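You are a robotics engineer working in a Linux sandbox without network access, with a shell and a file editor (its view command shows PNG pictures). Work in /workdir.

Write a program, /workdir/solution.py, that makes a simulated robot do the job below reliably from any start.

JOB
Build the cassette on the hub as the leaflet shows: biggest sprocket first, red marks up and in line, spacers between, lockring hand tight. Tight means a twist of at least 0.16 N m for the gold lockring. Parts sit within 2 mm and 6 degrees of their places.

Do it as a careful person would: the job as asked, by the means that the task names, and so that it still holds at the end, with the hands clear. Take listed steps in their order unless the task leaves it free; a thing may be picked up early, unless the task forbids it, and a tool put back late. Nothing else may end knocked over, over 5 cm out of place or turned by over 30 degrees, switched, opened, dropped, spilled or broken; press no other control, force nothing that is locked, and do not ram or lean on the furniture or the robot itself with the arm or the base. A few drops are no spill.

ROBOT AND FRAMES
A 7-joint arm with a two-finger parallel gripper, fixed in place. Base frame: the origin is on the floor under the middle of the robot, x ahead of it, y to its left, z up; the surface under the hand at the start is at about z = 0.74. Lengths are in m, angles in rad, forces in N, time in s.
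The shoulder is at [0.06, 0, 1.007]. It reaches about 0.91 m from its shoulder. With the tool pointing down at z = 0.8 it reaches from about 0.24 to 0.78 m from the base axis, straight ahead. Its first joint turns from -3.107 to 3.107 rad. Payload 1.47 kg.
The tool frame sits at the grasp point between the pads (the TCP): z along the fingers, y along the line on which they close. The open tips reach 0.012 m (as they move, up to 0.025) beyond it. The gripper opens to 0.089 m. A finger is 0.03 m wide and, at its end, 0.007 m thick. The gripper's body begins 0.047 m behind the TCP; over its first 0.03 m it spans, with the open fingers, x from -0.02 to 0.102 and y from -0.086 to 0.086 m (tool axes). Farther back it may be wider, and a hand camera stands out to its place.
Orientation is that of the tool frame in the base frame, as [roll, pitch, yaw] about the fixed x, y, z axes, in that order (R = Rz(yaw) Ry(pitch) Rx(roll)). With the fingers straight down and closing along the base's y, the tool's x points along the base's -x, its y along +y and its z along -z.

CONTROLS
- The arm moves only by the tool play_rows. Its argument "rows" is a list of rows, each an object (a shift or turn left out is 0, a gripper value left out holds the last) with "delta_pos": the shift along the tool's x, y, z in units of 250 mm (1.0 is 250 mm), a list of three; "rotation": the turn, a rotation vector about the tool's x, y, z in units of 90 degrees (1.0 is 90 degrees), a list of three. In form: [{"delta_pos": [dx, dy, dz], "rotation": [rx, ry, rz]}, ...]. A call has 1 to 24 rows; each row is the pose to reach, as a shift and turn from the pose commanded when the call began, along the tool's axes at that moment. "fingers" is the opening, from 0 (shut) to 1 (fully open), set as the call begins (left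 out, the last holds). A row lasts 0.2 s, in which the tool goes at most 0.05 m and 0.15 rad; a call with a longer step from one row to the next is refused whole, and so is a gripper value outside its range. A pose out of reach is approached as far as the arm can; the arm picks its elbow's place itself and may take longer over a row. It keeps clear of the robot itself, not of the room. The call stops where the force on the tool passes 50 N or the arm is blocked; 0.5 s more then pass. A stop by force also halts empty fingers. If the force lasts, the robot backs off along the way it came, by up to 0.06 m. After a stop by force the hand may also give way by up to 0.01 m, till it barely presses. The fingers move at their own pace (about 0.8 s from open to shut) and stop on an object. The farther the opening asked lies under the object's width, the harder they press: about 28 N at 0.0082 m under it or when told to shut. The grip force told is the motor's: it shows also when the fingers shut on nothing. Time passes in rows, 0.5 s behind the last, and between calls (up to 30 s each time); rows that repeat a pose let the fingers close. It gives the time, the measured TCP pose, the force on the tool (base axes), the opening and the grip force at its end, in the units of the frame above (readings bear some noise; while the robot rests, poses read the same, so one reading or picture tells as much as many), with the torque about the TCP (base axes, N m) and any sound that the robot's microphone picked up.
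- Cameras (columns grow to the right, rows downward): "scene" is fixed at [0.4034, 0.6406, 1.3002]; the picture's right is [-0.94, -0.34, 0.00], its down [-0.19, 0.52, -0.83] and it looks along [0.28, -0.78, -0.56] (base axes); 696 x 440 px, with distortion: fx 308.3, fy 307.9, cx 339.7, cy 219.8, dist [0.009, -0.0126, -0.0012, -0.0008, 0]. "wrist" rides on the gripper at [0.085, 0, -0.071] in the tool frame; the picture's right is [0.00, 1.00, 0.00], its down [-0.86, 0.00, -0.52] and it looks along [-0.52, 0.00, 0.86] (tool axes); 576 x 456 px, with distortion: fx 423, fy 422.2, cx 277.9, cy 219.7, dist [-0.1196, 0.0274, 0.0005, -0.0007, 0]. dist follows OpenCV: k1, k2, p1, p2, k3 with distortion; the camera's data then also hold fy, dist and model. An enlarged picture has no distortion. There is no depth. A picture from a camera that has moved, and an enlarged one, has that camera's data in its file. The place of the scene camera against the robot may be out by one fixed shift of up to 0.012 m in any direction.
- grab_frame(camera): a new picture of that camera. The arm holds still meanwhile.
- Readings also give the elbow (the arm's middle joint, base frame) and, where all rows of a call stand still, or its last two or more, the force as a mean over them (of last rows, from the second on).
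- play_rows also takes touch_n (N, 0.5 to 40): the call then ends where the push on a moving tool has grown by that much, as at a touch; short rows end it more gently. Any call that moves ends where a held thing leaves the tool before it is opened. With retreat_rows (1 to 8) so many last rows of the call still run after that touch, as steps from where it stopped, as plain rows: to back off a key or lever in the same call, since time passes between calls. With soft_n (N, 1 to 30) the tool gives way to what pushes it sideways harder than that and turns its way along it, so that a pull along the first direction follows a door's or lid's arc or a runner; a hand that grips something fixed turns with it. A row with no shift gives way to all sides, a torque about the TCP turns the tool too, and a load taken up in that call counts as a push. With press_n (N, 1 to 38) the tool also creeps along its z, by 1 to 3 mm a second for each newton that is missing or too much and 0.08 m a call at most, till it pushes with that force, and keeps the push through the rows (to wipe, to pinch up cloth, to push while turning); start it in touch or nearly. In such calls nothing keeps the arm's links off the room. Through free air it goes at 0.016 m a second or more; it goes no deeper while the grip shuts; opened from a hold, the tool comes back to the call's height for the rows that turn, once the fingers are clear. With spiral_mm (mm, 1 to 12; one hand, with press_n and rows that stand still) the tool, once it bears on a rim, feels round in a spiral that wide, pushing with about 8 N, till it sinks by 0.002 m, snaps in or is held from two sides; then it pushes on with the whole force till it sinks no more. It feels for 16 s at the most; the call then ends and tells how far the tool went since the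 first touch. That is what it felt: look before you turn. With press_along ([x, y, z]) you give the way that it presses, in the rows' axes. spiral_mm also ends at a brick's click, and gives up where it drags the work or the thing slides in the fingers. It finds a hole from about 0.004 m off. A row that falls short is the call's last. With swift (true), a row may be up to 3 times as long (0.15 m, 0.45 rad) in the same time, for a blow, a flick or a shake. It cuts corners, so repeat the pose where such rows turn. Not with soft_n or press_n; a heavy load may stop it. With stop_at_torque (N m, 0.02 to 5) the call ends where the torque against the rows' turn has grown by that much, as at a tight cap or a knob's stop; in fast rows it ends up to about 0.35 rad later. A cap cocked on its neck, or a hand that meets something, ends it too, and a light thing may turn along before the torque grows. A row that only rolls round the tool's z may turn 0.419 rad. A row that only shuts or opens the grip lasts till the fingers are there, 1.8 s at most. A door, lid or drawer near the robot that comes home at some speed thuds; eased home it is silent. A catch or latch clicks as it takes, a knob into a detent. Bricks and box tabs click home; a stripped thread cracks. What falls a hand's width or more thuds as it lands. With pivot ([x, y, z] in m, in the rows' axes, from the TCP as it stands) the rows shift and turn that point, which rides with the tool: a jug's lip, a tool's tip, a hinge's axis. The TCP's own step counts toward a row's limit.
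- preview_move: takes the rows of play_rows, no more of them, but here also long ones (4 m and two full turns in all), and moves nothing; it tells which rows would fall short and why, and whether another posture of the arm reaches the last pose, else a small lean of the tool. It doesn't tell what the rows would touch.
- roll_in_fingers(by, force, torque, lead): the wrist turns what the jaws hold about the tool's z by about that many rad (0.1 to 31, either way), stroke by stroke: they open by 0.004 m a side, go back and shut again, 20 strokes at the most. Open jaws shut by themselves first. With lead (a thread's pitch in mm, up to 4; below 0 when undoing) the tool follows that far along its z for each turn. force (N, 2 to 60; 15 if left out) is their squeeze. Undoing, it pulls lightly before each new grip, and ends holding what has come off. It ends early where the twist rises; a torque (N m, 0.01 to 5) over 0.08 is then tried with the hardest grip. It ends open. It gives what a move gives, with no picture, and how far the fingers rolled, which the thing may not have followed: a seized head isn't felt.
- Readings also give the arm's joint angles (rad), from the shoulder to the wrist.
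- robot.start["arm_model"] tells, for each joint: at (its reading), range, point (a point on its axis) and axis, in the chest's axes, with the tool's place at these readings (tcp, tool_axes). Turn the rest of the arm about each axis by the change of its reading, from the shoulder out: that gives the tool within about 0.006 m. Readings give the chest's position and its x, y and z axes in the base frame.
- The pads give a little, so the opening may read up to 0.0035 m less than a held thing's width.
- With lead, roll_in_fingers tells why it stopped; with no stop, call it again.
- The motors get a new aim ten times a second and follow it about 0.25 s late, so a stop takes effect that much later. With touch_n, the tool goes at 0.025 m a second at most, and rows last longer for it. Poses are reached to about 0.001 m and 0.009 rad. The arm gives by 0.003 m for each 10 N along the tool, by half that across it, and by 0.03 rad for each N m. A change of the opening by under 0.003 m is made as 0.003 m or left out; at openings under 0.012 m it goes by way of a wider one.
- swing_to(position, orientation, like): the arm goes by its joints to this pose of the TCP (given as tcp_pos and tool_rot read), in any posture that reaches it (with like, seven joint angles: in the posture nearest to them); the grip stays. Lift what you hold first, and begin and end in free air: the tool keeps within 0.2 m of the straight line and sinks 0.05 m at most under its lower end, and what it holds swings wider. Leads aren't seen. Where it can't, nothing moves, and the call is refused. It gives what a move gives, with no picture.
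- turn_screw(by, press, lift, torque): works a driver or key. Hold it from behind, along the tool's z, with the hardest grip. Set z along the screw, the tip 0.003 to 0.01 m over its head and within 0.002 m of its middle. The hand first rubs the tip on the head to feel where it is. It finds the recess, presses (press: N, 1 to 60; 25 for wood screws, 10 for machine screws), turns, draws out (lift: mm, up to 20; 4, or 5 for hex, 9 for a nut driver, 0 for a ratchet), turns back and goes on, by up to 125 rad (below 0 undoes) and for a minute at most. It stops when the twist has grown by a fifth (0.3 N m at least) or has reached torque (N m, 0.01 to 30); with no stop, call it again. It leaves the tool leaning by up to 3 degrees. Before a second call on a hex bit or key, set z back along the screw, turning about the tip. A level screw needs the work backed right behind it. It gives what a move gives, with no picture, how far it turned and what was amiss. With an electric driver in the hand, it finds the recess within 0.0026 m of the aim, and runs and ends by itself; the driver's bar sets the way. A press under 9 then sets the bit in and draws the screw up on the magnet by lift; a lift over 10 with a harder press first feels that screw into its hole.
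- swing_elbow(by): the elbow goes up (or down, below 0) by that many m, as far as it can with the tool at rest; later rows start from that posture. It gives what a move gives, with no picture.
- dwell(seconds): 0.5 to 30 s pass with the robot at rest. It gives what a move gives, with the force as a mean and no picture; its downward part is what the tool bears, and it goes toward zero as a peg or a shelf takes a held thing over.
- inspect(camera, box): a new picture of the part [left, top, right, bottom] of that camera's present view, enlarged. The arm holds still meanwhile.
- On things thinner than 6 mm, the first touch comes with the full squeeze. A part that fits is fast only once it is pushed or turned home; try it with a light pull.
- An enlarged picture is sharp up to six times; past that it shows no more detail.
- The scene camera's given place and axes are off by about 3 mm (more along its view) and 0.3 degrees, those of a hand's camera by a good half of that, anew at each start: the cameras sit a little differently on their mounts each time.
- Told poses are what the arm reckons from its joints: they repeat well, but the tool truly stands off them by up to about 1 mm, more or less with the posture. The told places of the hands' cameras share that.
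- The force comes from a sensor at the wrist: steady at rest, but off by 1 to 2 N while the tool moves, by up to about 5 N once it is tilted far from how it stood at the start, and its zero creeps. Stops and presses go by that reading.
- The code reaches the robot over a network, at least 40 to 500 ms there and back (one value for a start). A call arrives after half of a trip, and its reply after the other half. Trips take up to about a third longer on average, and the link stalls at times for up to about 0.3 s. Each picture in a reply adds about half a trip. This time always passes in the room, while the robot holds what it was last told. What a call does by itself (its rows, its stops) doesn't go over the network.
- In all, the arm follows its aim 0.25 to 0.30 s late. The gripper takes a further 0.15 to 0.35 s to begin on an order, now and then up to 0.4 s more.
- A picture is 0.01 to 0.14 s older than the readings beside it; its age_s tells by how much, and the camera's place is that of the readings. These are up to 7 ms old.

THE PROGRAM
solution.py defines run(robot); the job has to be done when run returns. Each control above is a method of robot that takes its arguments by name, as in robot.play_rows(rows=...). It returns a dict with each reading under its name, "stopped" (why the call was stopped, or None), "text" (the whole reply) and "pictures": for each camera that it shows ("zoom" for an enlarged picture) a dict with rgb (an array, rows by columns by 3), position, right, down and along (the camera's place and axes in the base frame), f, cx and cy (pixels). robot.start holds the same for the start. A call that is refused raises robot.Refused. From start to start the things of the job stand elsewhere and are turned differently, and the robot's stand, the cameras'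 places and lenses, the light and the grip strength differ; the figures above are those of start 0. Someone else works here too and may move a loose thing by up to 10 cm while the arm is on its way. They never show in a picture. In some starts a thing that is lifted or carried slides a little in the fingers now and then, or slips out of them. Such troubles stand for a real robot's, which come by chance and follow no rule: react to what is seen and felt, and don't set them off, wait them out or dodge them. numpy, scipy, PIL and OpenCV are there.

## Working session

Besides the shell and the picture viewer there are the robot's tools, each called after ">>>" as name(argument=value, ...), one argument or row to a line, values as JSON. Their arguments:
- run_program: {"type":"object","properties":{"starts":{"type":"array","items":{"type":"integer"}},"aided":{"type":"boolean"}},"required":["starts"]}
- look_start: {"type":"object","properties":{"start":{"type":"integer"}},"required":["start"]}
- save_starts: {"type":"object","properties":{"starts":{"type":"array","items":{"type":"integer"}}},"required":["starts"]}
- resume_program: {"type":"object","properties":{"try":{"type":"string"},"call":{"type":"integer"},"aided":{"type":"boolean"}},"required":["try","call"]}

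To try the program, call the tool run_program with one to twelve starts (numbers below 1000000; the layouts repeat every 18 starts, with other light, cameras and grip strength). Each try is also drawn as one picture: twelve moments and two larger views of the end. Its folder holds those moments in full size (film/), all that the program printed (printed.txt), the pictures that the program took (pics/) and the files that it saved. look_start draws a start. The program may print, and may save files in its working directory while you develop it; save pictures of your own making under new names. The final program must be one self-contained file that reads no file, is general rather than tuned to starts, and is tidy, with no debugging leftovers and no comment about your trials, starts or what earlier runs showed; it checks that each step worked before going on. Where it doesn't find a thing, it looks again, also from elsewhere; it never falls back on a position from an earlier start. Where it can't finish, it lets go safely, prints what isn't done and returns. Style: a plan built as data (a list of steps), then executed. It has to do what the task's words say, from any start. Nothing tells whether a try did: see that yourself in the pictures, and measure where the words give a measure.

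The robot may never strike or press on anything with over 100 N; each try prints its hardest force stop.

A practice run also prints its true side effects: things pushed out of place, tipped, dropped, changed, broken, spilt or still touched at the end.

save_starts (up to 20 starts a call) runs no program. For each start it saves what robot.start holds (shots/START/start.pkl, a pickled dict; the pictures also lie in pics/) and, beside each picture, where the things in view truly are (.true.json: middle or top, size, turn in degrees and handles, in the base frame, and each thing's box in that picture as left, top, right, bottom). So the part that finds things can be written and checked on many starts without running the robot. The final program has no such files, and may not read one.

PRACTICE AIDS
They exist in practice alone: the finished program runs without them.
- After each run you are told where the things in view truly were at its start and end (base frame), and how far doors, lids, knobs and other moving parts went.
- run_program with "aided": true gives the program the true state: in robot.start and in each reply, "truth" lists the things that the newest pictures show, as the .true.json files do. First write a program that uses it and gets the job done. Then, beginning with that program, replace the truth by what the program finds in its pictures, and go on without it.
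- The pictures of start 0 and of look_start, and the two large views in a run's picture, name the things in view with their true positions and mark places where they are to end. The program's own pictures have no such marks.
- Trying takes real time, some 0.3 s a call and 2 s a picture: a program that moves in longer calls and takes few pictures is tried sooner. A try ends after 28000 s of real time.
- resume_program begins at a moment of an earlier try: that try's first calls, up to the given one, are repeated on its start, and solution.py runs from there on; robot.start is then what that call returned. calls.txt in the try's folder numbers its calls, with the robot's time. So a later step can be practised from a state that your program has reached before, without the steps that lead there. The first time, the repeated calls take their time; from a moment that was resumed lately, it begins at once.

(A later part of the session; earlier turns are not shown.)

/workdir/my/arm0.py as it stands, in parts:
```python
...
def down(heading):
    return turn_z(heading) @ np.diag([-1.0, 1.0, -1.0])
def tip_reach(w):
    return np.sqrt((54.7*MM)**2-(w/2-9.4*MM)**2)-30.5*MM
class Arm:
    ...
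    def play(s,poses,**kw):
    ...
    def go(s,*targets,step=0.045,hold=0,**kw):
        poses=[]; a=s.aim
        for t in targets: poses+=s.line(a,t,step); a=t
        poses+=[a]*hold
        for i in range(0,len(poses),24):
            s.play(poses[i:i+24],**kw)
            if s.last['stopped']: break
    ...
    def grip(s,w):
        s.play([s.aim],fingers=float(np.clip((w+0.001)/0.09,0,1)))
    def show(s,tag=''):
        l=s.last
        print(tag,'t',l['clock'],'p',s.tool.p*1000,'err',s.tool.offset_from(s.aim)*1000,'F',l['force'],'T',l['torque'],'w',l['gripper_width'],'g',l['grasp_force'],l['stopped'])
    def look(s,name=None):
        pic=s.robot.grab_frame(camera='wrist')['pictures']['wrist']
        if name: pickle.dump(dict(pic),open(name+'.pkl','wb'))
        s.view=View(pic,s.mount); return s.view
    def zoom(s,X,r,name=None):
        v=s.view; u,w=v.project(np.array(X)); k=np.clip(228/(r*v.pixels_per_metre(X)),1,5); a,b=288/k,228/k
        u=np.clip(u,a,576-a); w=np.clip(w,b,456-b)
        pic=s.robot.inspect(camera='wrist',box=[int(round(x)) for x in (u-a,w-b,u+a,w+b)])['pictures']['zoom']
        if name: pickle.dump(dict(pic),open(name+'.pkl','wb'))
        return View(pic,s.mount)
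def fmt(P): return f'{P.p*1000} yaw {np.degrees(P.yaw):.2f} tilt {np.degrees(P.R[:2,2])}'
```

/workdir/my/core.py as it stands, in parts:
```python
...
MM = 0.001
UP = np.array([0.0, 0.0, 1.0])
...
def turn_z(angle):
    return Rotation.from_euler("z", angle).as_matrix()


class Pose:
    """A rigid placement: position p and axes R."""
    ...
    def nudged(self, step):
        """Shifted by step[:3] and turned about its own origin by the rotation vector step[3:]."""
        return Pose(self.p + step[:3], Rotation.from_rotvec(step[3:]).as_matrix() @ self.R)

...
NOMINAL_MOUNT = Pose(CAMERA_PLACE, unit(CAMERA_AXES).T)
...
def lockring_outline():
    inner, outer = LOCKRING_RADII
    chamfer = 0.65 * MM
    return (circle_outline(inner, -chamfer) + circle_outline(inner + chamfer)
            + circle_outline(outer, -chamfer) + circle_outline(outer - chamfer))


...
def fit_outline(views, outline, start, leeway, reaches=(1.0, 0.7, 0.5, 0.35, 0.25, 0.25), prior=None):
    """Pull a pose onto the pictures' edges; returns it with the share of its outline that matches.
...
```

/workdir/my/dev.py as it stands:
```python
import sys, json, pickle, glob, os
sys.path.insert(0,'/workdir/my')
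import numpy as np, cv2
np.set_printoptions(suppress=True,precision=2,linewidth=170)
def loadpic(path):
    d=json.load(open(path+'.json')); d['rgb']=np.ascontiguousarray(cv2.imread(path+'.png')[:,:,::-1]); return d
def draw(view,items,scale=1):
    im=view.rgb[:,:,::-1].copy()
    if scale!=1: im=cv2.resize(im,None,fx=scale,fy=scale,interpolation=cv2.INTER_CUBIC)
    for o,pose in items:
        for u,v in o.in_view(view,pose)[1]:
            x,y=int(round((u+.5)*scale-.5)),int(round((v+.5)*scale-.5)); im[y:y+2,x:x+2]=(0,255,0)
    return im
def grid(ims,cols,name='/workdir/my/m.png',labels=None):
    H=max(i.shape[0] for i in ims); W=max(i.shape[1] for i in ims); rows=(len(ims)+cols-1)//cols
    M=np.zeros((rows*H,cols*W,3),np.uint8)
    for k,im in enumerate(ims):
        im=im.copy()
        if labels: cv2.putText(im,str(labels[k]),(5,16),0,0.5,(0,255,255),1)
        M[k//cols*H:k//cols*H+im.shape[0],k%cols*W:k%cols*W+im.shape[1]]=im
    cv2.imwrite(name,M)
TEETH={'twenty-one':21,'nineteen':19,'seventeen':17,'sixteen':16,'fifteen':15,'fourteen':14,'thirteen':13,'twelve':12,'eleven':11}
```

View /workdir/my/m.png

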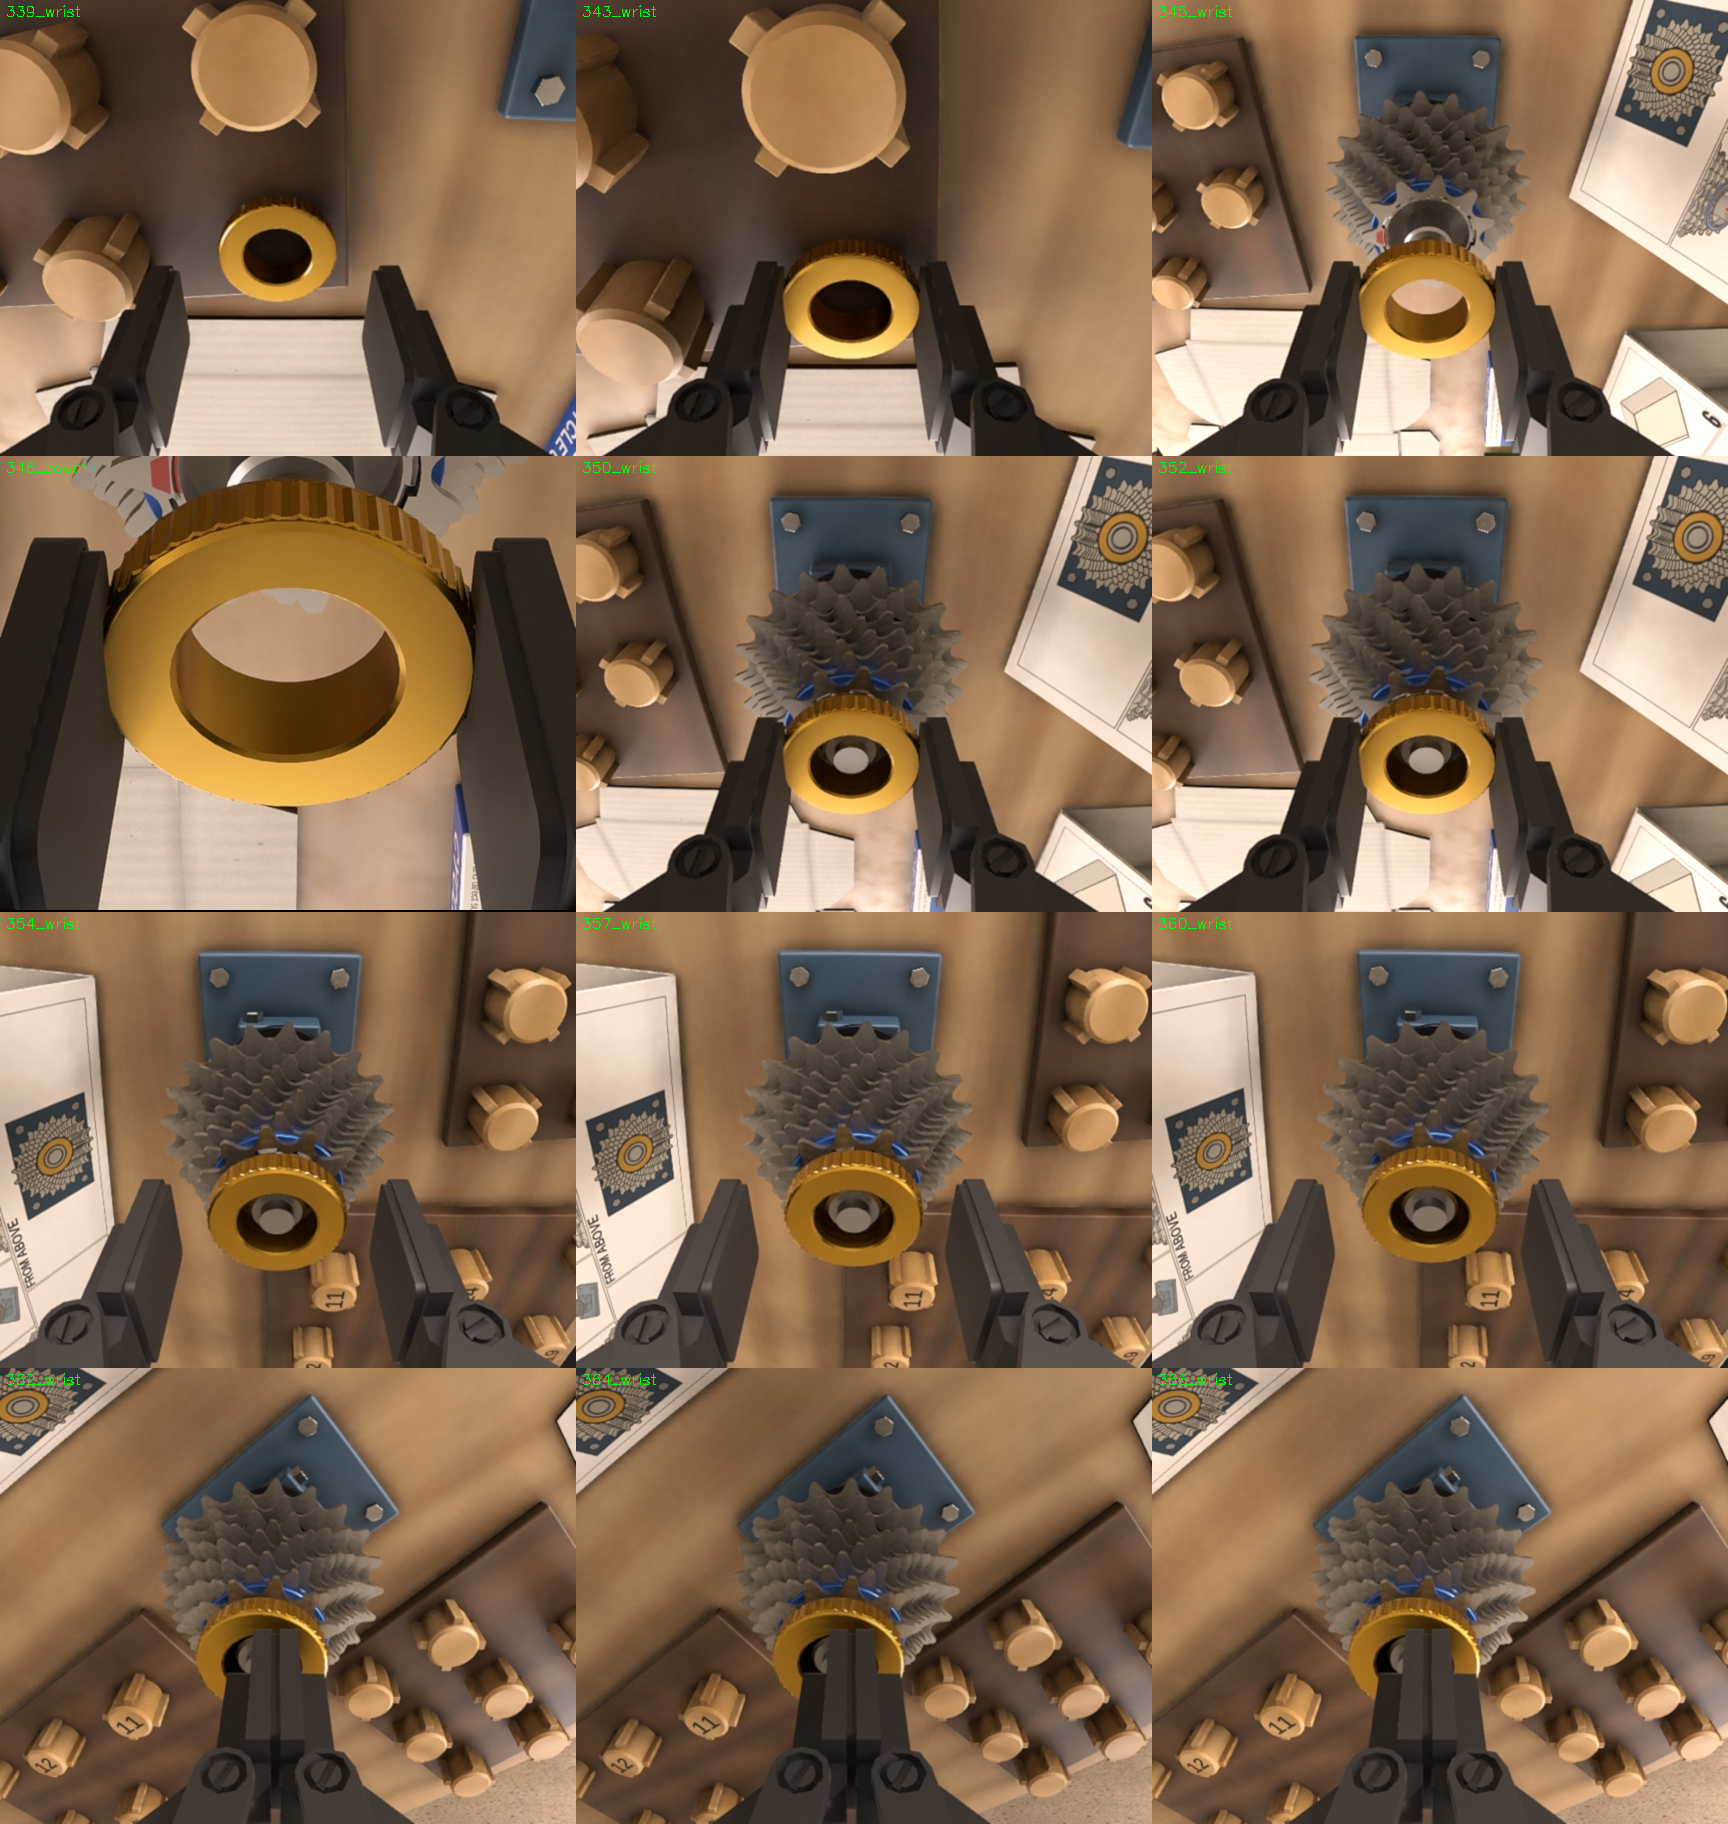

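```bash
cd /workdir/my; cat > e8.py <<'EOF'
WIDE=(3,2,1.5,1,.7,.5,.35,.25)
def run(robot):
    a=Arm(robot)
    a.mount=NOMINAL_MOUNT.nudged(np.array([0.53,0.47,-1.02,-0.16,0.24,-0.21])*MM)
    hub=Pose([0.55416,-0.33746,0.85644],turn_z(np.pi)); R=down(-np.pi/2)
    O=lockring_outline(); P=Pose(hub.p+0.0115*UP,turn_z(np.pi)); w=0.0405; yl=1e-4
    def see(tag,P):
        v=a.look(); P,sh=fit_outline([v],O,P,[.0003,.0003,.003]+[.005,.005,yl],reaches=WIDE[2:]); print(tag,fmt(P),sh,'rel hub',(P.p-hub.p)*1000); return Pose(P.p,turn_z(np.pi))
    P=see('start',P)
    for k in range(14):
        p=np.r_[hub.p[:2],P.p[2]+tip_reach(w)-5*MM]
        a.go(Pose(p,down(0.0)))
        a.grip(w-0.012); a.show('grip')
        for j in range(6):
            a.play([Pose(p,down(-(j*np.pi/6+i*np.pi/24))) for i in range(1,5)],stop_at_torque=0.1); a.show('  turn')
            if a.last['stopped']: break
        if a.last['stopped']: break
        a.grip(w+0.010)
        P=see('stroke',P)
    a.aim=a.tool
    for j in range(12):
        a.play([a.aim.nudged(np.array([0,0,0,0,0,-0.02]))]+[a.aim.nudged(np.array([0,0,0,0,0,-0.02]))]*2); a.show(f'  creep {np.degrees(a.tool.yaw):.1f}')
        if abs(a.torque[2])>0.45: break
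    a.grip(w+0.010); a.show('open')
    P=see('end',P)
EOF
cat core.py arm0.py e8.py > ../solution.py
```

```text
(no output)
```

>>> resume_program(
  try="010_start0",
  call=313,
)

```text
start 0: the program ran to its end; ended at 722 s after 81 calls; force stops 0; side effects: none; picture: runs/011_start0/film.png
truly, at the start (base frame, m): twenty-one tooth sprocket middle [0.326, 0.022, 0.777], turned -108.0 degrees; blue spacer middle [0.298, -0.326, 0.771], turned -85.0 degrees; nineteen tooth sprocket middle [0.32, -0.092, 0.777], turned -105.0 degrees; blue spacer middle [0.304, -0.389, 0.771], turned -85.0 degrees; seventeen tooth sprocket middle [0.316, -0.194, 0.777], turned -69.0 degrees; blue spacer middle [0.31, -0.453, 0.771], turned -85.0 degrees; sixteen tooth sprocket middle [0.438, 0.022, 0.777], turned -120.0 degrees; blue spacer middle [0.362, -0.32, 0.771], turned -85.0 degrees; fifteen tooth sprocket middle [0.426, -0.078, 0.777], turned -84.0 degrees; blue spacer middle [0.368, -0.383, 0.771], turned -85.0 degrees; fourteen tooth sprocket middle [0.418, -0.18, 0.777], turned -75.0 degrees; blue spacer middle [0.374, -0.447, 0.771], turned -85.0 degrees; thirteen tooth sprocket middle [0.532, 0.012, 0.777], turned -113.0 degrees; blue spacer middle [0.426, -0.314, 0.771], turned -85.0 degrees; twelve tooth sprocket middle [0.522, -0.084, 0.777], turned -122.0 degrees; blue spacer middle [0.432, -0.377, 0.771], turned -85.0 degrees
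truly, at the end (base frame, m): twenty-one tooth sprocket middle [0.552, -0.34, 0.825], turned -90.0 degrees; nineteen tooth sprocket middle [0.552, -0.34, 0.829], turned -91.0 degrees; seventeen tooth sprocket middle [0.552, -0.34, 0.833], turned -91.0 degrees; sixteen tooth sprocket middle [0.552, -0.34, 0.837], turned -89.0 degrees; fifteen tooth sprocket middle [0.552, -0.34, 0.842], turned -90.0 degrees; fourteen tooth sprocket middle [0.552, -0.34, 0.846], turned -89.0 degrees; thirteen tooth sprocket middle [0.552, -0.34, 0.85], turned -90.0 degrees; blue spacer middle [0.552, -0.341, 0.852], turned -84.0 degrees; twelve tooth sprocket middle [0.552, -0.34, 0.854], turned -90.0 degrees; blue spacer middle [0.552, -0.341, 0.856], turned -84.0 degrees; eleven tooth sprocket middle [0.552, -0.341, 0.858], turned -90.0 degrees; gold lockring middle [0.552, -0.341, 0.862], turned -91.0 degrees; spacer board middle [0.368, -0.383, 0.757], turned -85.0 degrees; white parts box lid flap middle [0.432, -0.507, 0.741], turned to 0.0 degrees (shut 90.0, open 0.0); leaflet middle [0.77, -0.189, 0.873], turned -98.0 degrees; white parts box right lid wing middle [0.536, -0.589, 0.741], turned to 0.0 degrees (shut 90.0, open 0.0)
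truly, parts that move: white parts box lid flap turns from 90 (shut) to 0 (open) degrees: 0 at the start, 0 to 0 on the way, 0 at the end; white parts box right lid wing turns from 90 (shut) to 0 (open) degrees: 0 at the start, 0 to 0 on the way, 0 at the end; white parts box lid turns from 90 (shut) to 0 (open) degrees: -0 at the start, -0 to -0 on the way, -0 at the end
, 0.2, -0.5] T [-0.01, 0.02, 0.12] w 0.0391 g 24.7 None
   note: ['mean force: [0.19, 0.2, -0.42]']
  creep 179.1 t 705.2 p [ 554.2 -337.8  885. ] err [ 0.    0.   -0.1  -1.    0.02  4.81] F [0.2, 0.1, -0.5] T [-0.01, 0.05, 0.12] w 0.0391 g 24.3 None
   note: ['mean force: [0.12, 0.15, -0.32]']
  creep 178.1 t 706.6 p [ 554.2 -337.8  885. ] err [ 0.    0.   -0.1  -1.    0.04  7.81] F [0.0, 0.0, -0.4] T [0.0, 0.02, 0.14] w 0.0391 g 25.4 None
   note: ['mean force: [0.21, 0.17, -0.32]']
  creep 177.0 t 708.1 p [ 554.2 -337.8  885. ] err [ 0.    0.   -0.1  -1.11 -1.94  7.81] F [0.1, 0.2, -0.4] T [-0.02, 0.02, 0.02] w 0.0391 g 24.5 None
   note: ['mean force: [0.22, 0.11, -0.29]']
  creep 175.8 t 709.6 p [ 554.2 -337.8  885. ] err [ 0.    0.   -0.1  -1.15 -1.92  6.81] F [0.1, 0.2, -0.2] T [-0.03, 0.0, 0.0] w 0.0391 g 24.9 None
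   note: ['mean force: [0.13, 0.05, -0.3]']
  creep 174.6 t 711.1 p [ 554.2 -337.8  885. ] err [ 0.    0.   -0.1  -1.09 -0.9   5.81] F [0.3, 0.0, -0.3] T [-0.01, 0.04, 0.04] w 0.0391 g 25.4 None
   note: ['mean force: [0.12, 0.05, -0.35]']
  creep 173.2 t 712.6 p [ 554.2 -337.8  884.9] err [ 0.    0.   -0.2  -1.23 -1.87  1.81] F [0.3, 0.0, -0.4] T [0.0, 0.05, 0.03] w 0.0391 g 25.3 None
   note: ['mean force: [0.15, -0.02, -0.41]']
  creep 172.2 t 714.0 p [ 554.2 -337.8  884.9] err [ 0.    0.   -0.2  -1.27 -1.84  3.81] F [0.2, -0.2, -0.5] T [0.02, 0.03, 0.01] w 0.0391 g 25.3 None
   note: ['mean force: [0.13, -0.1, -0.37]']
  creep 171.3 t 715.5 p [ 554.2 -337.8  884.9] err [ 0.    0.   -0.2  -1.3  -1.82  8.81] F [0.2, -0.2, -0.5] T [0.02, 0.03, 0.03] w 0.0391 g 25.4 None
   note: ['mean force: [-0.16, 0.05, -0.38]']
  creep 170.0 t 717.0 p [ 554.2 -337.8  884.9] err [ 0.    0.   -0.2  -1.34 -1.79  5.81] F [-0.2, 0.0, -0.5] T [0.03, 0.0, 0.0] w 0.0391 g 24.7 None
   note: ['mean force: [-0.14, -0.07, -0.43]']
  creep 169.1 t 718.5 p [ 554.2 -337.8  884.9] err [ 0.    0.   -0.2  -1.37 -1.77  9.81] F [-0.2, -0.1, -0.4] T [0.02, 0.0, 0.13] w 0.0391 g 25.1 None
   note: ['mean force: [-0.18, -0.2, -0.4]']
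  creep 168.0 t 720.0 p [ 554.2 -337.9  884.9] err [ 0.   -0.1  -0.2  -1.4  -1.74 10.81] F [-0.3, -0.2, -0.3] T [0.04, -0.01, 0.25] w 0.0391 g 25.3 None
   note: ['mean force: [-0.03, -0.12, -0.45]']
open t 721.5 p [ 554.1 -337.9  884.9] err [-0.1  -0.1  -0.2  -1.41 -1.73  2.81] F [0.1, -0.1, -0.4] T [0.01, 0.02, 0.0] w 0.0504 g 0.1 None
end [ 554.05 -338.04  866.54] yaw 180.00 tilt [0.19 0.03] 0.7002782821655273 rel hub [-0.11 -0.58 10.1 ]
```

```bash
cd /workdir; grep -v "mean force" runs/011_start0/printed.txt | cut -c1-230
```

```text
start [ 553.54 -337.17  868.11] yaw 180.00 tilt [0.06 0.18] 0.7570281028747559 rel hub [-0.62  0.29 11.67]
grip t 577.2 p [ 553.9 -337.8  886.8] err [-0.26 -0.34  0.58  1.6   5.   -1.6 ] F [0.1, 0.7, -0.2] T [0.05, 0.04, -0.01] w 0.0391 g 26.3 None
  turn t 578.9 p [ 553.8 -338.   886.8] err [-0.36 -0.54  0.58  0.49  2.03 -1.99] F [0.0, 0.2, -0.3] T [0.0, 0.01, 0.0] w 0.0391 g 26.3 None
  turn t 580.9 p [ 553.5 -338.5  887.5] err [-0.66 -1.04  1.28  0.79 -1.38 -3.4 ] F [1.0, -1.9, 0.2] T [0.04, -0.18, -0.02] w 0.0391 g 26.5 None
   note: ['out of reach, approached as far as the arm can: row 2 (row 2: joint 7 at its end (1 is at the shoulder); short by 0.0 m and 0.14 rad)']
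  turn t 582.2 p [ 553.6 -337.8  887.9] err [ -0.56  -0.34   1.68  -1.27  -3.94 394.21] F [-0.8, 0.1, 3.0] T [0.09, -0.16, -0.04] w 0.0391 g 26.8 None
   note: ['out of reach, approached as far as the arm can: row 1 (row 1: joint 7 at its end (1 is at the shoulder); short by 0.0 m and 0.14 rad)']
  turn t 583.3 p [ 553.6 -337.8  887.9] err [ -0.56  -0.34   1.68  -2.17  -1.51 918.8 ] F [-0.2, 0.5, 3.2] T [0.06, -0.15, -0.03] w 0.0391 g 27.0 None
   note: ['out of reach, approached as far as the arm can: row 1 (row 1: joint 7 at its end (1 is at the shoulder); short by 0.0 m and 0.14 rad)']
  turn t 584.4 p [ 553.6 -337.8  887.9] err [  -0.56   -0.34    1.68   -3.66   -0.6  1442.4 ] F [-0.2, 0.6, 3.2] T [0.05, -0.16, -0.03] w 0.0391 g 27.3 None
   note: ['out of reach, approached as far as the arm can: row 1 (row 1: joint 7 at its end (1 is at the shoulder); short by 0.0 m and 0.14 rad)']
  turn t 585.5 p [ 553.6 -337.8  887.9] err [  -0.56   -0.34    1.68   -3.99    0.4  1966.  ] F [-0.2, 0.7, 3.1] T [0.03, -0.14, -0.03] w 0.0391 g 26.6 None
stroke [ 553.48 -337.22  869.85] yaw -180.00 tilt [ 0.03 -0.02] 0.28325551748275757 rel hub [-0.68  0.24 13.41]
grip t 594.8 p [ 553.7 -337.5  887.9] err [  -0.46   -0.04   -0.07    6.29    0.91 1965.59] F [0.8, 0.1, -0.4] T [0.02, -0.01, 0.01] w 0.0391 g 25.5 None
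  turn t 596.5 p [ 553.9 -337.4  887.8] err [  -0.26    0.06   -0.17    1.69    0.84 1967.19] F [0.9, 0.8, -0.1] T [-0.06, 0.07, 0.03] w 0.0391 g 24.4 None
  turn t 598.2 p [ 553.8 -337.5  887.4] err [  -0.36   -0.04   -0.57   -0.33    2.39 1966.79] F [-0.6, 0.8, -0.4] T [-0.15, -0.15, -0.01] w 0.0391 g 25.6 None
  turn t 599.9 p [ 553.9 -337.7  887.3] err [  -0.26   -0.24   -0.67   -1.56    1.04 1963.39] F [2.8, 0.0, -0.3] T [-0.01, -0.03, 0.01] w 0.0391 g 25.0 None
  turn t 601.5 p [ 554.  -337.9  887.2] err [  -0.16   -0.44   -0.77    0.23    2.21 1961.8 ] F [3.3, -1.3, -0.2] T [-0.01, -0.02, 0.03] w 0.0391 g 25.5 None
  turn t 603.2 p [ 554.1 -338.5  887.3] err [  -0.06   -1.04   -0.67    1.13   -0.78 1963.4 ] F [2.4, -1.6, -0.3] T [-0.24, 0.04, 0.04] w 0.0391 g 24.6 None
  turn t 604.9 p [ 554.  -338.6  887.2] err [  -0.16   -1.14   -0.77   -0.92    2.88 1964.  ] F [2.7, -2.5, -0.6] T [-0.04, -0.03, 0.01] w 0.0391 g 25.2 None
stroke [ 553.46 -337.38  870.46] yaw -180.00 tilt [ 0.07 -0.08] 0.5076103806495667 rel hub [-0.7   0.08 14.02]
grip t 614.1 p [ 553.7 -337.7  888.4] err [  -0.46   -0.24   -0.18    6.29    0.91 1966.59] F [-0.1, -0.1, -0.4] T [0.0, 0.03, 0.0] w 0.0391 g 24.8 None
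  turn t 616.2 p [ 553.9 -337.6  888.3] err [  -0.26   -0.14   -0.28   -0.63   -0.31 1969.19] F [0.4, 0.1, -0.5] T [-0.03, 0.01, 0.01] w 0.0391 g 24.7 None
  turn t 618.2 p [ 554.1 -337.7  888.2] err [  -0.06   -0.24   -0.38   -0.4     4.76 1968.79] F [0.0, -0.2, -0.5] T [-0.01, -0.01, 0.01] w 0.0391 g 24.7 None
  turn t 619.9 p [ 554.2 -337.9  888. ] err [   0.04   -0.44   -0.58    1.04    4.98 1970.39] F [4.0, -3.5, -0.3] T [0.09, -0.02, 0.04] w 0.0391 g 25.0 None
  turn t 621.6 p [ 554.2 -338.2  887.9] err [   0.04   -0.74   -0.68   -0.84    1.69 1968.8 ] F [1.8, -3.1, -0.4] T [-0.01, -0.04, 0.03] w 0.0391 g 25.1 None
  turn t 623.2 p [ 554.  -338.3  887.9] err [  -0.16   -0.84   -0.68   -4.76   -0.39 1965.4 ] F [2.3, -3.1, -0.4] T [-0.05, -0.04, 0.04] w 0.0391 g 24.7 None
  turn t 624.9 p [ 553.9 -338.4  887.8] err [  -0.26   -0.94   -0.78    0.27    0.4  1963.  ] F [2.5, -2.9, -0.4] T [-0.05, 0.03, 0.03] w 0.0391 g 24.7 None
stroke [ 553.44 -337.59  870.01] yaw -180.00 tilt [ 0.1  -0.24] 0.5765385627746582 rel hub [-0.72 -0.13 13.57]
grip t 634.1 p [ 553.5 -337.4  888. ] err [  -0.66    0.06   -0.12    8.25    3.86 1965.59] F [-0.3, 0.0, 0.0] T [-0.02, 0.03, 0.0] w 0.0391 g 24.9 None
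  turn t 635.8 p [ 553.7 -337.4  887.9] err [  -0.46    0.06   -0.22    2.74   -1.28 1967.19] F [0.5, -0.2, -0.5] T [-0.01, 0.02, 0.0] w 0.0391 g 24.9 None
  turn t 637.5 p [ 554.2 -337.6  887.8] err [   0.04   -0.14   -0.32    0.7    -0.04 1970.79] F [0.5, 0.2, -0.5] T [-0.02, 0.04, -0.02] w 0.0391 g 25.2 None
  turn t 639.6 p [ 554.3 -337.9  887.7] err [   0.14   -0.44   -0.42   -2.88   -0.92 1967.39] F [3.1, 0.0, -0.4] T [0.03, 0.03, 0.02] w 0.0391 g 25.1 None
  turn t 641.3 p [ 554.4 -338.1  887.5] err [   0.24   -0.64   -0.62    4.46    4.3  1963.8 ] F [2.2, -2.1, -0.5] T [-0.19, -0.01, 0.03] w 0.0391 g 24.8 None
  turn t 643.0 p [ 554.  -338.3  887.2] err [  -0.16   -0.84   -0.92    0.05    0.7  1963.4 ] F [3.0, -3.4, -0.6] T [-0.11, 0.01, 0.02] w 0.0391 g 25.3 None
  turn t 644.6 p [ 553.8 -338.3  887.2] err [  -0.36   -0.84   -0.92    0.38    4.84 1966.99] F [2.9, -2.4, -0.5] T [-0.09, 0.03, 0.03] w 0.0391 g 24.2 None
stroke [ 553.59 -338.03  868.85] yaw -180.00 tilt [ 0.13 -0.28] 0.7248995900154114 rel hub [-0.57 -0.57 12.41]
grip t 653.7 p [ 553.8 -337.7  886.4] err [  -0.36   -0.24   -0.56    1.58   -1.89 1966.59] F [0.0, -0.3, -0.3] T [0.0, 0.06, -0.02] w 0.0391 g 25.4 None
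  turn t 655.8 p [ 553.9 -337.6  886.3] err [  -0.26   -0.14   -0.66    0.43    0.21 1965.19] F [0.3, -0.1, -0.4] T [0.0, 0.03, 0.02] w 0.0391 g 25.2 None
  turn t 657.5 p [ 554.1 -337.7  886.2] err [  -0.06   -0.24   -0.76    0.85    2.32 1968.79] F [0.0, 0.3, -0.5] T [-0.05, 0.04, 0.0] w 0.0391 g 25.2 None
  turn t 659.2 p [ 554.2 -337.8  886.1] err [   0.04   -0.34   -0.86    1.71    5.96 1965.39] F [0.0, 0.2, -0.4] T [0.0, -0.04, 0.0] w 0.0391 g 25.7 None
  turn t 661.2 p [ 554.2 -337.9  886.1] err [   0.04   -0.44   -0.86   -1.36    2.74 1968.8 ] F [2.2, -3.3, -0.5] T [-0.02, 0.01, 0.03] w 0.0391 g 25.6 None
  turn t 662.9 p [ 554.1 -338.   886. ] err [  -0.06   -0.54   -0.96    0.12    1.88 1968.4 ] F [2.2, -3.4, -0.4] T [-0.04, -0.02, 0.03] w 0.0391 g 25.2 None
  turn t 664.6 p [ 553.7 -338.2  886.2] err [  -0.46   -0.74   -0.76    3.99   -0.4  1964.  ] F [1.9, -3.3, -0.3] T [-0.1, 0.01, 0.02] w 0.0391 g 25.3 None
stroke [ 553.95 -338.21  868.07] yaw -180.00 tilt [ 0.08 -0.21] 0.7596012949943542 rel hub [-0.21 -0.75 11.63]
grip t 673.8 p [ 553.7 -337.8  885.9] err [  -0.46   -0.34   -0.28    5.3     1.57 1965.59] F [0.4, -0.2, 0.0] T [0.04, 0.01, 0.0] w 0.0391 g 25.2 None
  turn t 675.9 p [ 553.8 -337.8  885.8] err [  -0.36   -0.34   -0.38    1.68   -1.81 1969.19] F [0.3, 0.0, -0.2] T [-0.01, 0.02, 0.02] w 0.0391 g 25.0 None
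  turn t 678.0 p [ 554.1 -337.8  885.7] err [  -0.06   -0.34   -0.48    2.03    2.24 1966.79] F [-0.2, 0.7, -0.4] T [-0.12, -0.12, 0.03] w 0.0391 g 25.0 None
  turn t 679.9 p [ 554.2 -337.9  885.6] err [   0.04   -0.44   -0.58   -0.25    3.01 1965.39] F [3.2, -2.3, -0.5] T [-0.01, 0.03, 0.03] w 0.0391 g 24.9 None
  turn t 681.5 p [ 554.1 -338.1  885.5] err [  -0.06   -0.64   -0.68   -1.88    3.8  1966.8 ] F [4.3, -2.6, -0.5] T [-0.09, -0.01, 0.03] w 0.0391 g 25.0 None
  turn t 683.2 p [ 554.  -338.1  885.4] err [  -0.16   -0.64   -0.78   -2.23    2.03 1963.4 ] F [2.7, -2.0, -0.6] T [0.01, -0.03, 0.03] w 0.0391 g 24.9 None
  turn t 684.9 p [ 553.9 -338.2  885.3] err [  -0.26   -0.74   -0.88    0.39    0.58 1965.  ] F [2.6, -3.0, -0.3] T [-0.08, -0.01, 0.03] w 0.0391 g 25.1 None
stroke [ 553.87 -338.48  867.54] yaw -180.00 tilt [ 0.09 -0.12] 0.773806095123291 rel hub [-0.29 -1.02 11.1 ]
grip t 694.5 p [ 553.6 -337.5  885.4] err [  -0.56   -0.04   -0.25    4.32    2.22 1963.59] F [-0.1, -0.1, -0.3] T [-0.01, 0.01, -0.01] w 0.0391 g 25.5 None
  turn t 696.6 p [ 553.8 -337.5  885.3] err [  -0.36   -0.04   -0.35    0.62   -2.33 1967.19] F [0.3, 0.0, -0.5] T [0.01, 0.01, 0.02] w 0.0391 g 24.6 None
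  turn t 698.4 p [ 554.1 -337.4  885.2] err [  -0.06    0.06   -0.45    0.86    5.86 1964.78] F [0.3, 1.0, -0.5] T [-0.19, -0.12, -0.04] w 0.0391 g 24.7 None
  turn t 700.1 p [ 554.2 -337.7  885.1] err [   0.04   -0.24   -0.55   -0.25    3.01 1963.39] F [1.1, 0.5, -0.6] T [-0.01, 0.02, 0.0] w 0.0391 g 24.8 None
   note: ['stopped in row 4: the torque grew by the amount asked; the commanded pose is now the measured one']
  turn t 702.2 p [ 554.2 -337.8  885.1] err [0. 0. 0. 0. 0. 0.] F [1.1, 0.4, -0.5] T [0.02, 0.05, -0.1] w 0.0391 g 25.2 stopped in row 4: the torque grew by the amount asked; the commanded pose is now the measured one
  creep -179.4 t 703.7 p [ 554.2 -337.8  885. ] err [ 0.    0.   -0.1  -1.   -0.01 11.  ] F [0.2, 0.2, -0.5] T [-0.01, 0.02, 0.12] w 0.0391 g 24.7 None
  creep 179.1 t 705.2 p [ 554.2 -337.8  885. ] err [ 0.    0.   -0.1  -1.    0.02  4.81] F [0.2, 0.1, -0.5] T [-0.01, 0.05, 0.12] w 0.0391 g 24.3 None
  creep 178.1 t 706.6 p [ 554.2 -337.8  885. ] err [ 0.    0.   -0.1  -1.    0.04  7.81] F [0.0, 0.0, -0.4] T [0.0, 0.02, 0.14] w 0.0391 g 25.4 None
  creep 177.0 t 708.1 p [ 554.2 -337.8  885. ] err [ 0.    0.   -0.1  -1.11 -1.94  7.81] F [0.1, 0.2, -0.4] T [-0.02, 0.02, 0.02] w 0.0391 g 24.5 None
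  creep 175.8 t 709.6 p [ 554.2 -337.8  885. ] err [ 0.    0.   -0.1  -1.15 -1.92  6.81] F [0.1, 0.2, -0.2] T [-0.03, 0.0, 0.0] w 0.0391 g 24.9 None
  creep 174.6 t 711.1 p [ 554.2 -337.8  885. ] err [ 0.    0.   -0.1  -1.09 -0.9   5.81] F [0.3, 0.0, -0.3] T [-0.01, 0.04, 0.04] w 0.0391 g 25.4 None
  creep 173.2 t 712.6 p [ 554.2 -337.8  884.9] err [ 0.    0.   -0.2  -1.23 -1.87  1.81] F [0.3, 0.0, -0.4] T [0.0, 0.05, 0.03] w 0.0391 g 25.3 None
  creep 172.2 t 714.0 p [ 554.2 -337.8  884.9] err [ 0.    0.   -0.2  -1.27 -1.84  3.81] F [0.2, -0.2, -0.5] T [0.02, 0.03, 0.01] w 0.0391 g 25.3 None
  creep 171.3 t 715.5 p [ 554.2 -337.8  884.9] err [ 0.    0.   -0.2  -1.3  -1.82  8.81] F [0.2, -0.2, -0.5] T [0.02, 0.03, 0.03] w 0.0391 g 25.4 None
  creep 170.0 t 717.0 p [ 554.2 -337.8  884.9] err [ 0.    0.   -0.2  -1.34 -1.79  5.81] F [-0.2, 0.0, -0.5] T [0.03, 0.0, 0.0] w 0.0391 g 24.7 None
  creep 169.1 t 718.5 p [ 554.2 -337.8  884.9] err [ 0.    0.   -0.2  -1.37 -1.77  9.81] F [-0.2, -0.1, -0.4] T [0.02, 0.0, 0.13] w 0.0391 g 25.1 None
  creep 168.0 t 720.0 p [ 554.2 -337.9  884.9] err [ 0.   -0.1  -0.2  -1.4  -1.74 10.81] F [-0.3, -0.2, -0.3] T [0.04, -0.01, 0.25] w 0.0391 g 25.3 None
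open t 721.5 p [ 554.1 -337.9  884.9] err [-0.1  -0.1  -0.2  -1.41 -1.73  2.81] F [0.1, -0.1, -0.4] T [0.01, 0.02, 0.0] w 0.0504 g 0.1 None
end [ 554.05 -338.04  866.54] yaw 180.00 tilt [0.19 0.03] 0.7002782821655273 rel hub [-0.11 -0.58 10.1 ]
```

```bash
cd /workdir; ls runs/011_start0/pics/ | tail -20; cd my; python3 - <<'EOF'
from dev import *
fs=sorted(glob.glob('/workdir/runs/011_start0/pics/*wrist.png'))[-8:]
ims=[cv2.resize(cv2.imread(f)[200:400,170:390],None,fx=2.2,fy=2.2,interpolation=cv2.INTER_CUBIC) for f in fs]
grid(ims,4,labels=[os.path.basename(f) for f in fs])
EOF
```

```text
362_wrist.json
362_wrist.png
372_wrist.json
372_wrist.png
383_wrist.json
383_wrist.png
393_wrist.json
393_wrist.png
404_wrist.json
404_wrist.png
414_wrist.json
414_wrist.png
425_wrist.json
425_wrist.png
446_wrist.json
446_wrist.png
```

View /workdir/my/m.png

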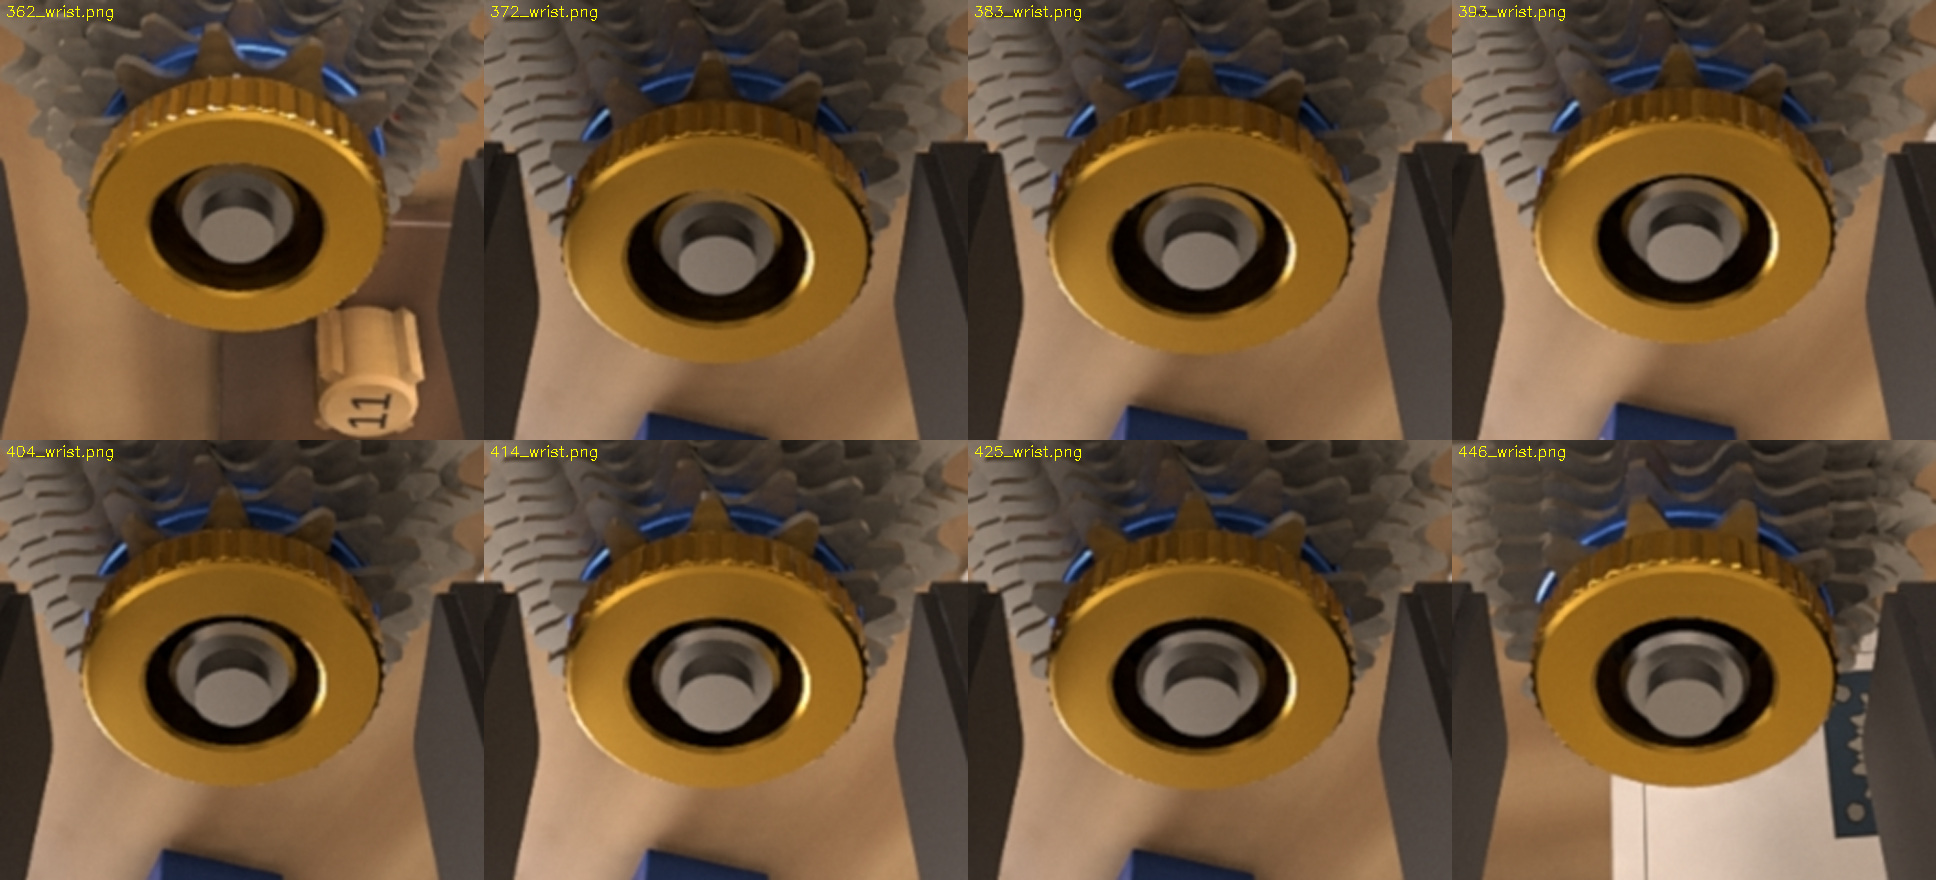

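```bash
cd /workdir/my; cat > e9.py <<'EOF'
WIDE=(3,2,1.5,1,.7,.5,.35,.25)
def run(robot):
    a=Arm(robot)
    a.mount=NOMINAL_MOUNT.nudged(np.array([0.53,0.47,-1.02,-0.16,0.24,-0.21])*MM)
    hub=Pose([0.55416,-0.33746,0.85644],turn_z(np.pi)); R=down(-np.pi/2)
    O=lockring_outline(); P=Pose(hub.p+0.014*UP,turn_z(np.pi)); w=0.0405; yl=1e-4
    def see(tag,P):
        v=a.look(); z=a.zoom(P.p,0.026); P,sh=fit_outline([z],O,P,[.003,.003,.003]+[.02,.02,yl],reaches=WIDE[2:]); print(tag,fmt(P),sh,'rel hub',(P.p-hub.p)*1000); return Pose(P.p,turn_z(np.pi))
    P=see('start',P)
    xy=a.tool.p[:2]
    for k in range(5):
        stop=False
        for j in range(9):
            p=np.r_[xy,a.aim.p[2]]
            a.play([Pose(p,down(-np.pi/2-(j*np.pi/6+i*np.pi/24))) for i in (1,2,3,4,4,4)],stop_at_torque=0.15,press_n=3); a.show(f'  turn {k} {j}')
            if a.last['stopped']: stop=True; break
            if j%3==2: P=see('   ring',P)
        if stop: break
        a.grip(w+0.010)
        P=see('stroke',P)
        p=np.r_[xy,P.p[2]+tip_reach(w)-5*MM]
        a.go(Pose(p,down(-np.pi/2-np.pi*0.75)),Pose(p,R))
        P=see('back',P)
        a.grip(w-0.012); a.show('grip')
    a.aim=a.tool
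    for j in range(14):
        a.play([a.aim.nudged(np.array([0,0,0,0,0,-0.0175]))]*4); a.show(f'  creep {np.degrees(a.tool.yaw):.1f}')
        if abs(a.torque[2])>0.45: break
    a.grip(w+0.010); a.show('open')
    P=see('end',P)
EOF
cat core.py arm0.py e9.py > ../solution.py
```

```text
(no output)
```

>>> resume_program(
  try="010_start0",
  call=307,
)

```text
start 0: the program ran to its end; ended at 700 s after 134 calls; force stops 0; side effects: none; picture: runs/012_start0/film.png
truly, at the start (base frame, m): twenty-one tooth sprocket middle [0.326, 0.022, 0.777], turned -108.0 degrees; blue spacer middle [0.298, -0.326, 0.771], turned -85.0 degrees; nineteen tooth sprocket middle [0.32, -0.092, 0.777], turned -105.0 degrees; blue spacer middle [0.304, -0.389, 0.771], turned -85.0 degrees; seventeen tooth sprocket middle [0.316, -0.194, 0.777], turned -69.0 degrees; blue spacer middle [0.31, -0.453, 0.771], turned -85.0 degrees; sixteen tooth sprocket middle [0.438, 0.022, 0.777], turned -120.0 degrees; blue spacer middle [0.362, -0.32, 0.771], turned -85.0 degrees; fifteen tooth sprocket middle [0.426, -0.078, 0.777], turned -84.0 degrees; blue spacer middle [0.368, -0.383, 0.771], turned -85.0 degrees; fourteen tooth sprocket middle [0.418, -0.18, 0.777], turned -75.0 degrees; blue spacer middle [0.374, -0.447, 0.771], turned -85.0 degrees; thirteen tooth sprocket middle [0.532, 0.012, 0.777], turned -113.0 degrees; blue spacer middle [0.426, -0.314, 0.771], turned -85.0 degrees; twelve tooth sprocket middle [0.522, -0.084, 0.777], turned -122.0 degrees; blue spacer middle [0.432, -0.377, 0.771], turned -85.0 degrees
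truly, at the end (base frame, m): twenty-one tooth sprocket middle [0.552, -0.34, 0.825], turned -90.0 degrees; nineteen tooth sprocket middle [0.552, -0.34, 0.829], turned -91.0 degrees; seventeen tooth sprocket middle [0.552, -0.34, 0.833], turned -91.0 degrees; sixteen tooth sprocket middle [0.552, -0.34, 0.837], turned -89.0 degrees; fifteen tooth sprocket middle [0.552, -0.34, 0.842], turned -90.0 degrees; fourteen tooth sprocket middle [0.552, -0.34, 0.846], turned -89.0 degrees; thirteen tooth sprocket middle [0.552, -0.34, 0.85], turned -90.0 degrees; blue spacer middle [0.552, -0.341, 0.852], turned -84.0 degrees; twelve tooth sprocket middle [0.552, -0.34, 0.854], turned -90.0 degrees; blue spacer middle [0.552, -0.341, 0.856], turned -84.0 degrees; eleven tooth sprocket middle [0.552, -0.341, 0.858], turned -90.0 degrees; gold lockring middle [0.552, -0.34, 0.865], turned -6.0 degrees; spacer board middle [0.368, -0.383, 0.757], turned -85.0 degrees; white parts box lid flap middle [0.432, -0.507, 0.741], turned to 0.0 degrees (shut 90.0, open 0.0); leaflet middle [0.77, -0.189, 0.873], turned -98.0 degrees; white parts box right lid wing middle [0.536, -0.589, 0.741], turned to 0.0 degrees (shut 90.0, open 0.0)
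truly, parts that move: white parts box lid flap turns from 90 (shut) to 0 (open) degrees: 0 at the start, 0 to 0 on the way, 0 at the end; white parts box right lid wing turns from 90 (shut) to 0 (open) degrees: 0 at the start, 0 to 0 on the way, 0 at the end; white parts box lid turns from 90 (shut) to 0 (open) degrees: -0 at the start, -0 to -0 on the way, -0 at the end
rr [-0.1  0.   0.   0.   0.   2.5] F [-0.1, -0.2, -0.3] T [0.02, 0.0, 0.03] w 0.0391 g 26.0 None
   note: ['mean force: [0.11, 0.0, -0.31]']
  creep 86.0 t 680.4 p [ 554.2 -339.1  886.4] err [-0.1  0.   0.   0.   0.   4. ] F [0.1, -0.1, -0.4] T [0.02, 0.03, 0.01] w 0.0391 g 26.4 None
   note: ['mean force: [0.09, -0.02, -0.4]']
  creep 84.8 t 682.1 p [ 554.2 -339.1  886.4] err [-0.1  0.   0.   0.  -0.   0.5] F [0.1, -0.1, -0.6] T [0.0, 0.02, 0.03] w 0.0391 g 26.2 None
   note: ['mean force: [0.02, -0.02, -0.43]']
  creep 83.8 t 683.8 p [ 554.1 -339.1  886.4] err [-0.2  0.   0.   0.  -0.   1. ] F [0.1, 0.1, -0.3] T [-0.03, 0.03, 0.01] w 0.0391 g 25.9 None
   note: ['mean force: [-0.07, -0.02, -0.43]']
  creep 82.9 t 685.5 p [ 554.1 -339.1  886.4] err [-0.2  0.   0.   0.   0.   2.5] F [0.1, 0.0, -0.4] T [-0.02, 0.04, 0.03] w 0.0391 g 25.9 None
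   note: ['mean force: [-0.09, -0.04, -0.33]']
  creep 81.9 t 687.2 p [ 554.  -339.1  886.4] err [-0.3   0.    0.    0.99 -0.14  3.  ] F [0.0, -0.1, -0.3] T [0.0, 0.04, 0.01] w 0.0391 g 26.4 None
   note: ['mean force: [-0.12, -0.06, -0.36]']
  creep 81.0 t 688.9 p [ 554.  -339.1  886.4] err [-0.3  0.   0.   0.   0.   4.5] F [-0.2, 0.0, -0.3] T [-0.02, 0.01, 0.03] w 0.0391 g 26.0 None
   note: ['mean force: [0.07, -0.11, -0.38]']
  creep 79.7 t 690.6 p [ 554.  -339.1  886.4] err [-0.3   0.    0.    0.98 -0.18 -1.  ] F [0.1, -0.1, -0.5] T [0.0, 0.04, 0.03] w 0.0391 g 26.1 None
   note: ['mean force: [0.03, -0.07, -0.32]']
  creep 78.8 t 692.2 p [ 553.9 -339.1  886.3] err [-0.4  0.  -0.1  0.   0.   1.5] F [-0.2, 0.0, -0.2] T [-0.02, 0.0, 0.03] w 0.0391 g 26.6 None
   note: ['mean force: [0.06, 0.01, -0.33]']
  creep 77.8 t 694.0 p [ 553.9 -339.1  886.3] err [-0.4   0.   -0.1   0.98 -0.21  1.  ] F [0.0, 0.2, -0.4] T [-0.03, 0.01, 0.02] w 0.0391 g 25.8 None
   note: ['mean force: [0.13, 0.09, -0.42]']
  creep 76.9 t 695.6 p [ 553.9 -339.1  886.3] err [-0.4  0.  -0.1 -0.  -0.   2.5] F [0.0, 0.0, -0.4] T [0.0, 0.01, 0.02] w 0.0391 g 25.7 None
   note: ['mean force: [0.11, 0.12, -0.45]']
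  creep 75.9 t 697.3 p [ 553.7 -339.   886.4] err [-0.6   0.1   0.    0.97 -0.25  2.  ] F [0.2, 0.1, -0.6] T [-0.01, 0.04, 0.03] w 0.0391 g 26.8 None
   note: ['mean force: [-0.25, 0.13, -0.41]']
open t 698.8 p [ 554.7 -338.6  886.4] err [ 0.4   0.5   0.    0.97 -0.25  2.  ] F [0.1, 0.1, -0.5] T [-0.02, 0.01, -0.01] w 0.0512 g 0.1 None
end [ 554.   -337.54  868.1 ] yaw -180.00 tilt [ 0.15 -0.34] 0.8915891647338867 rel hub [-0.16 -0.08 11.66]
```

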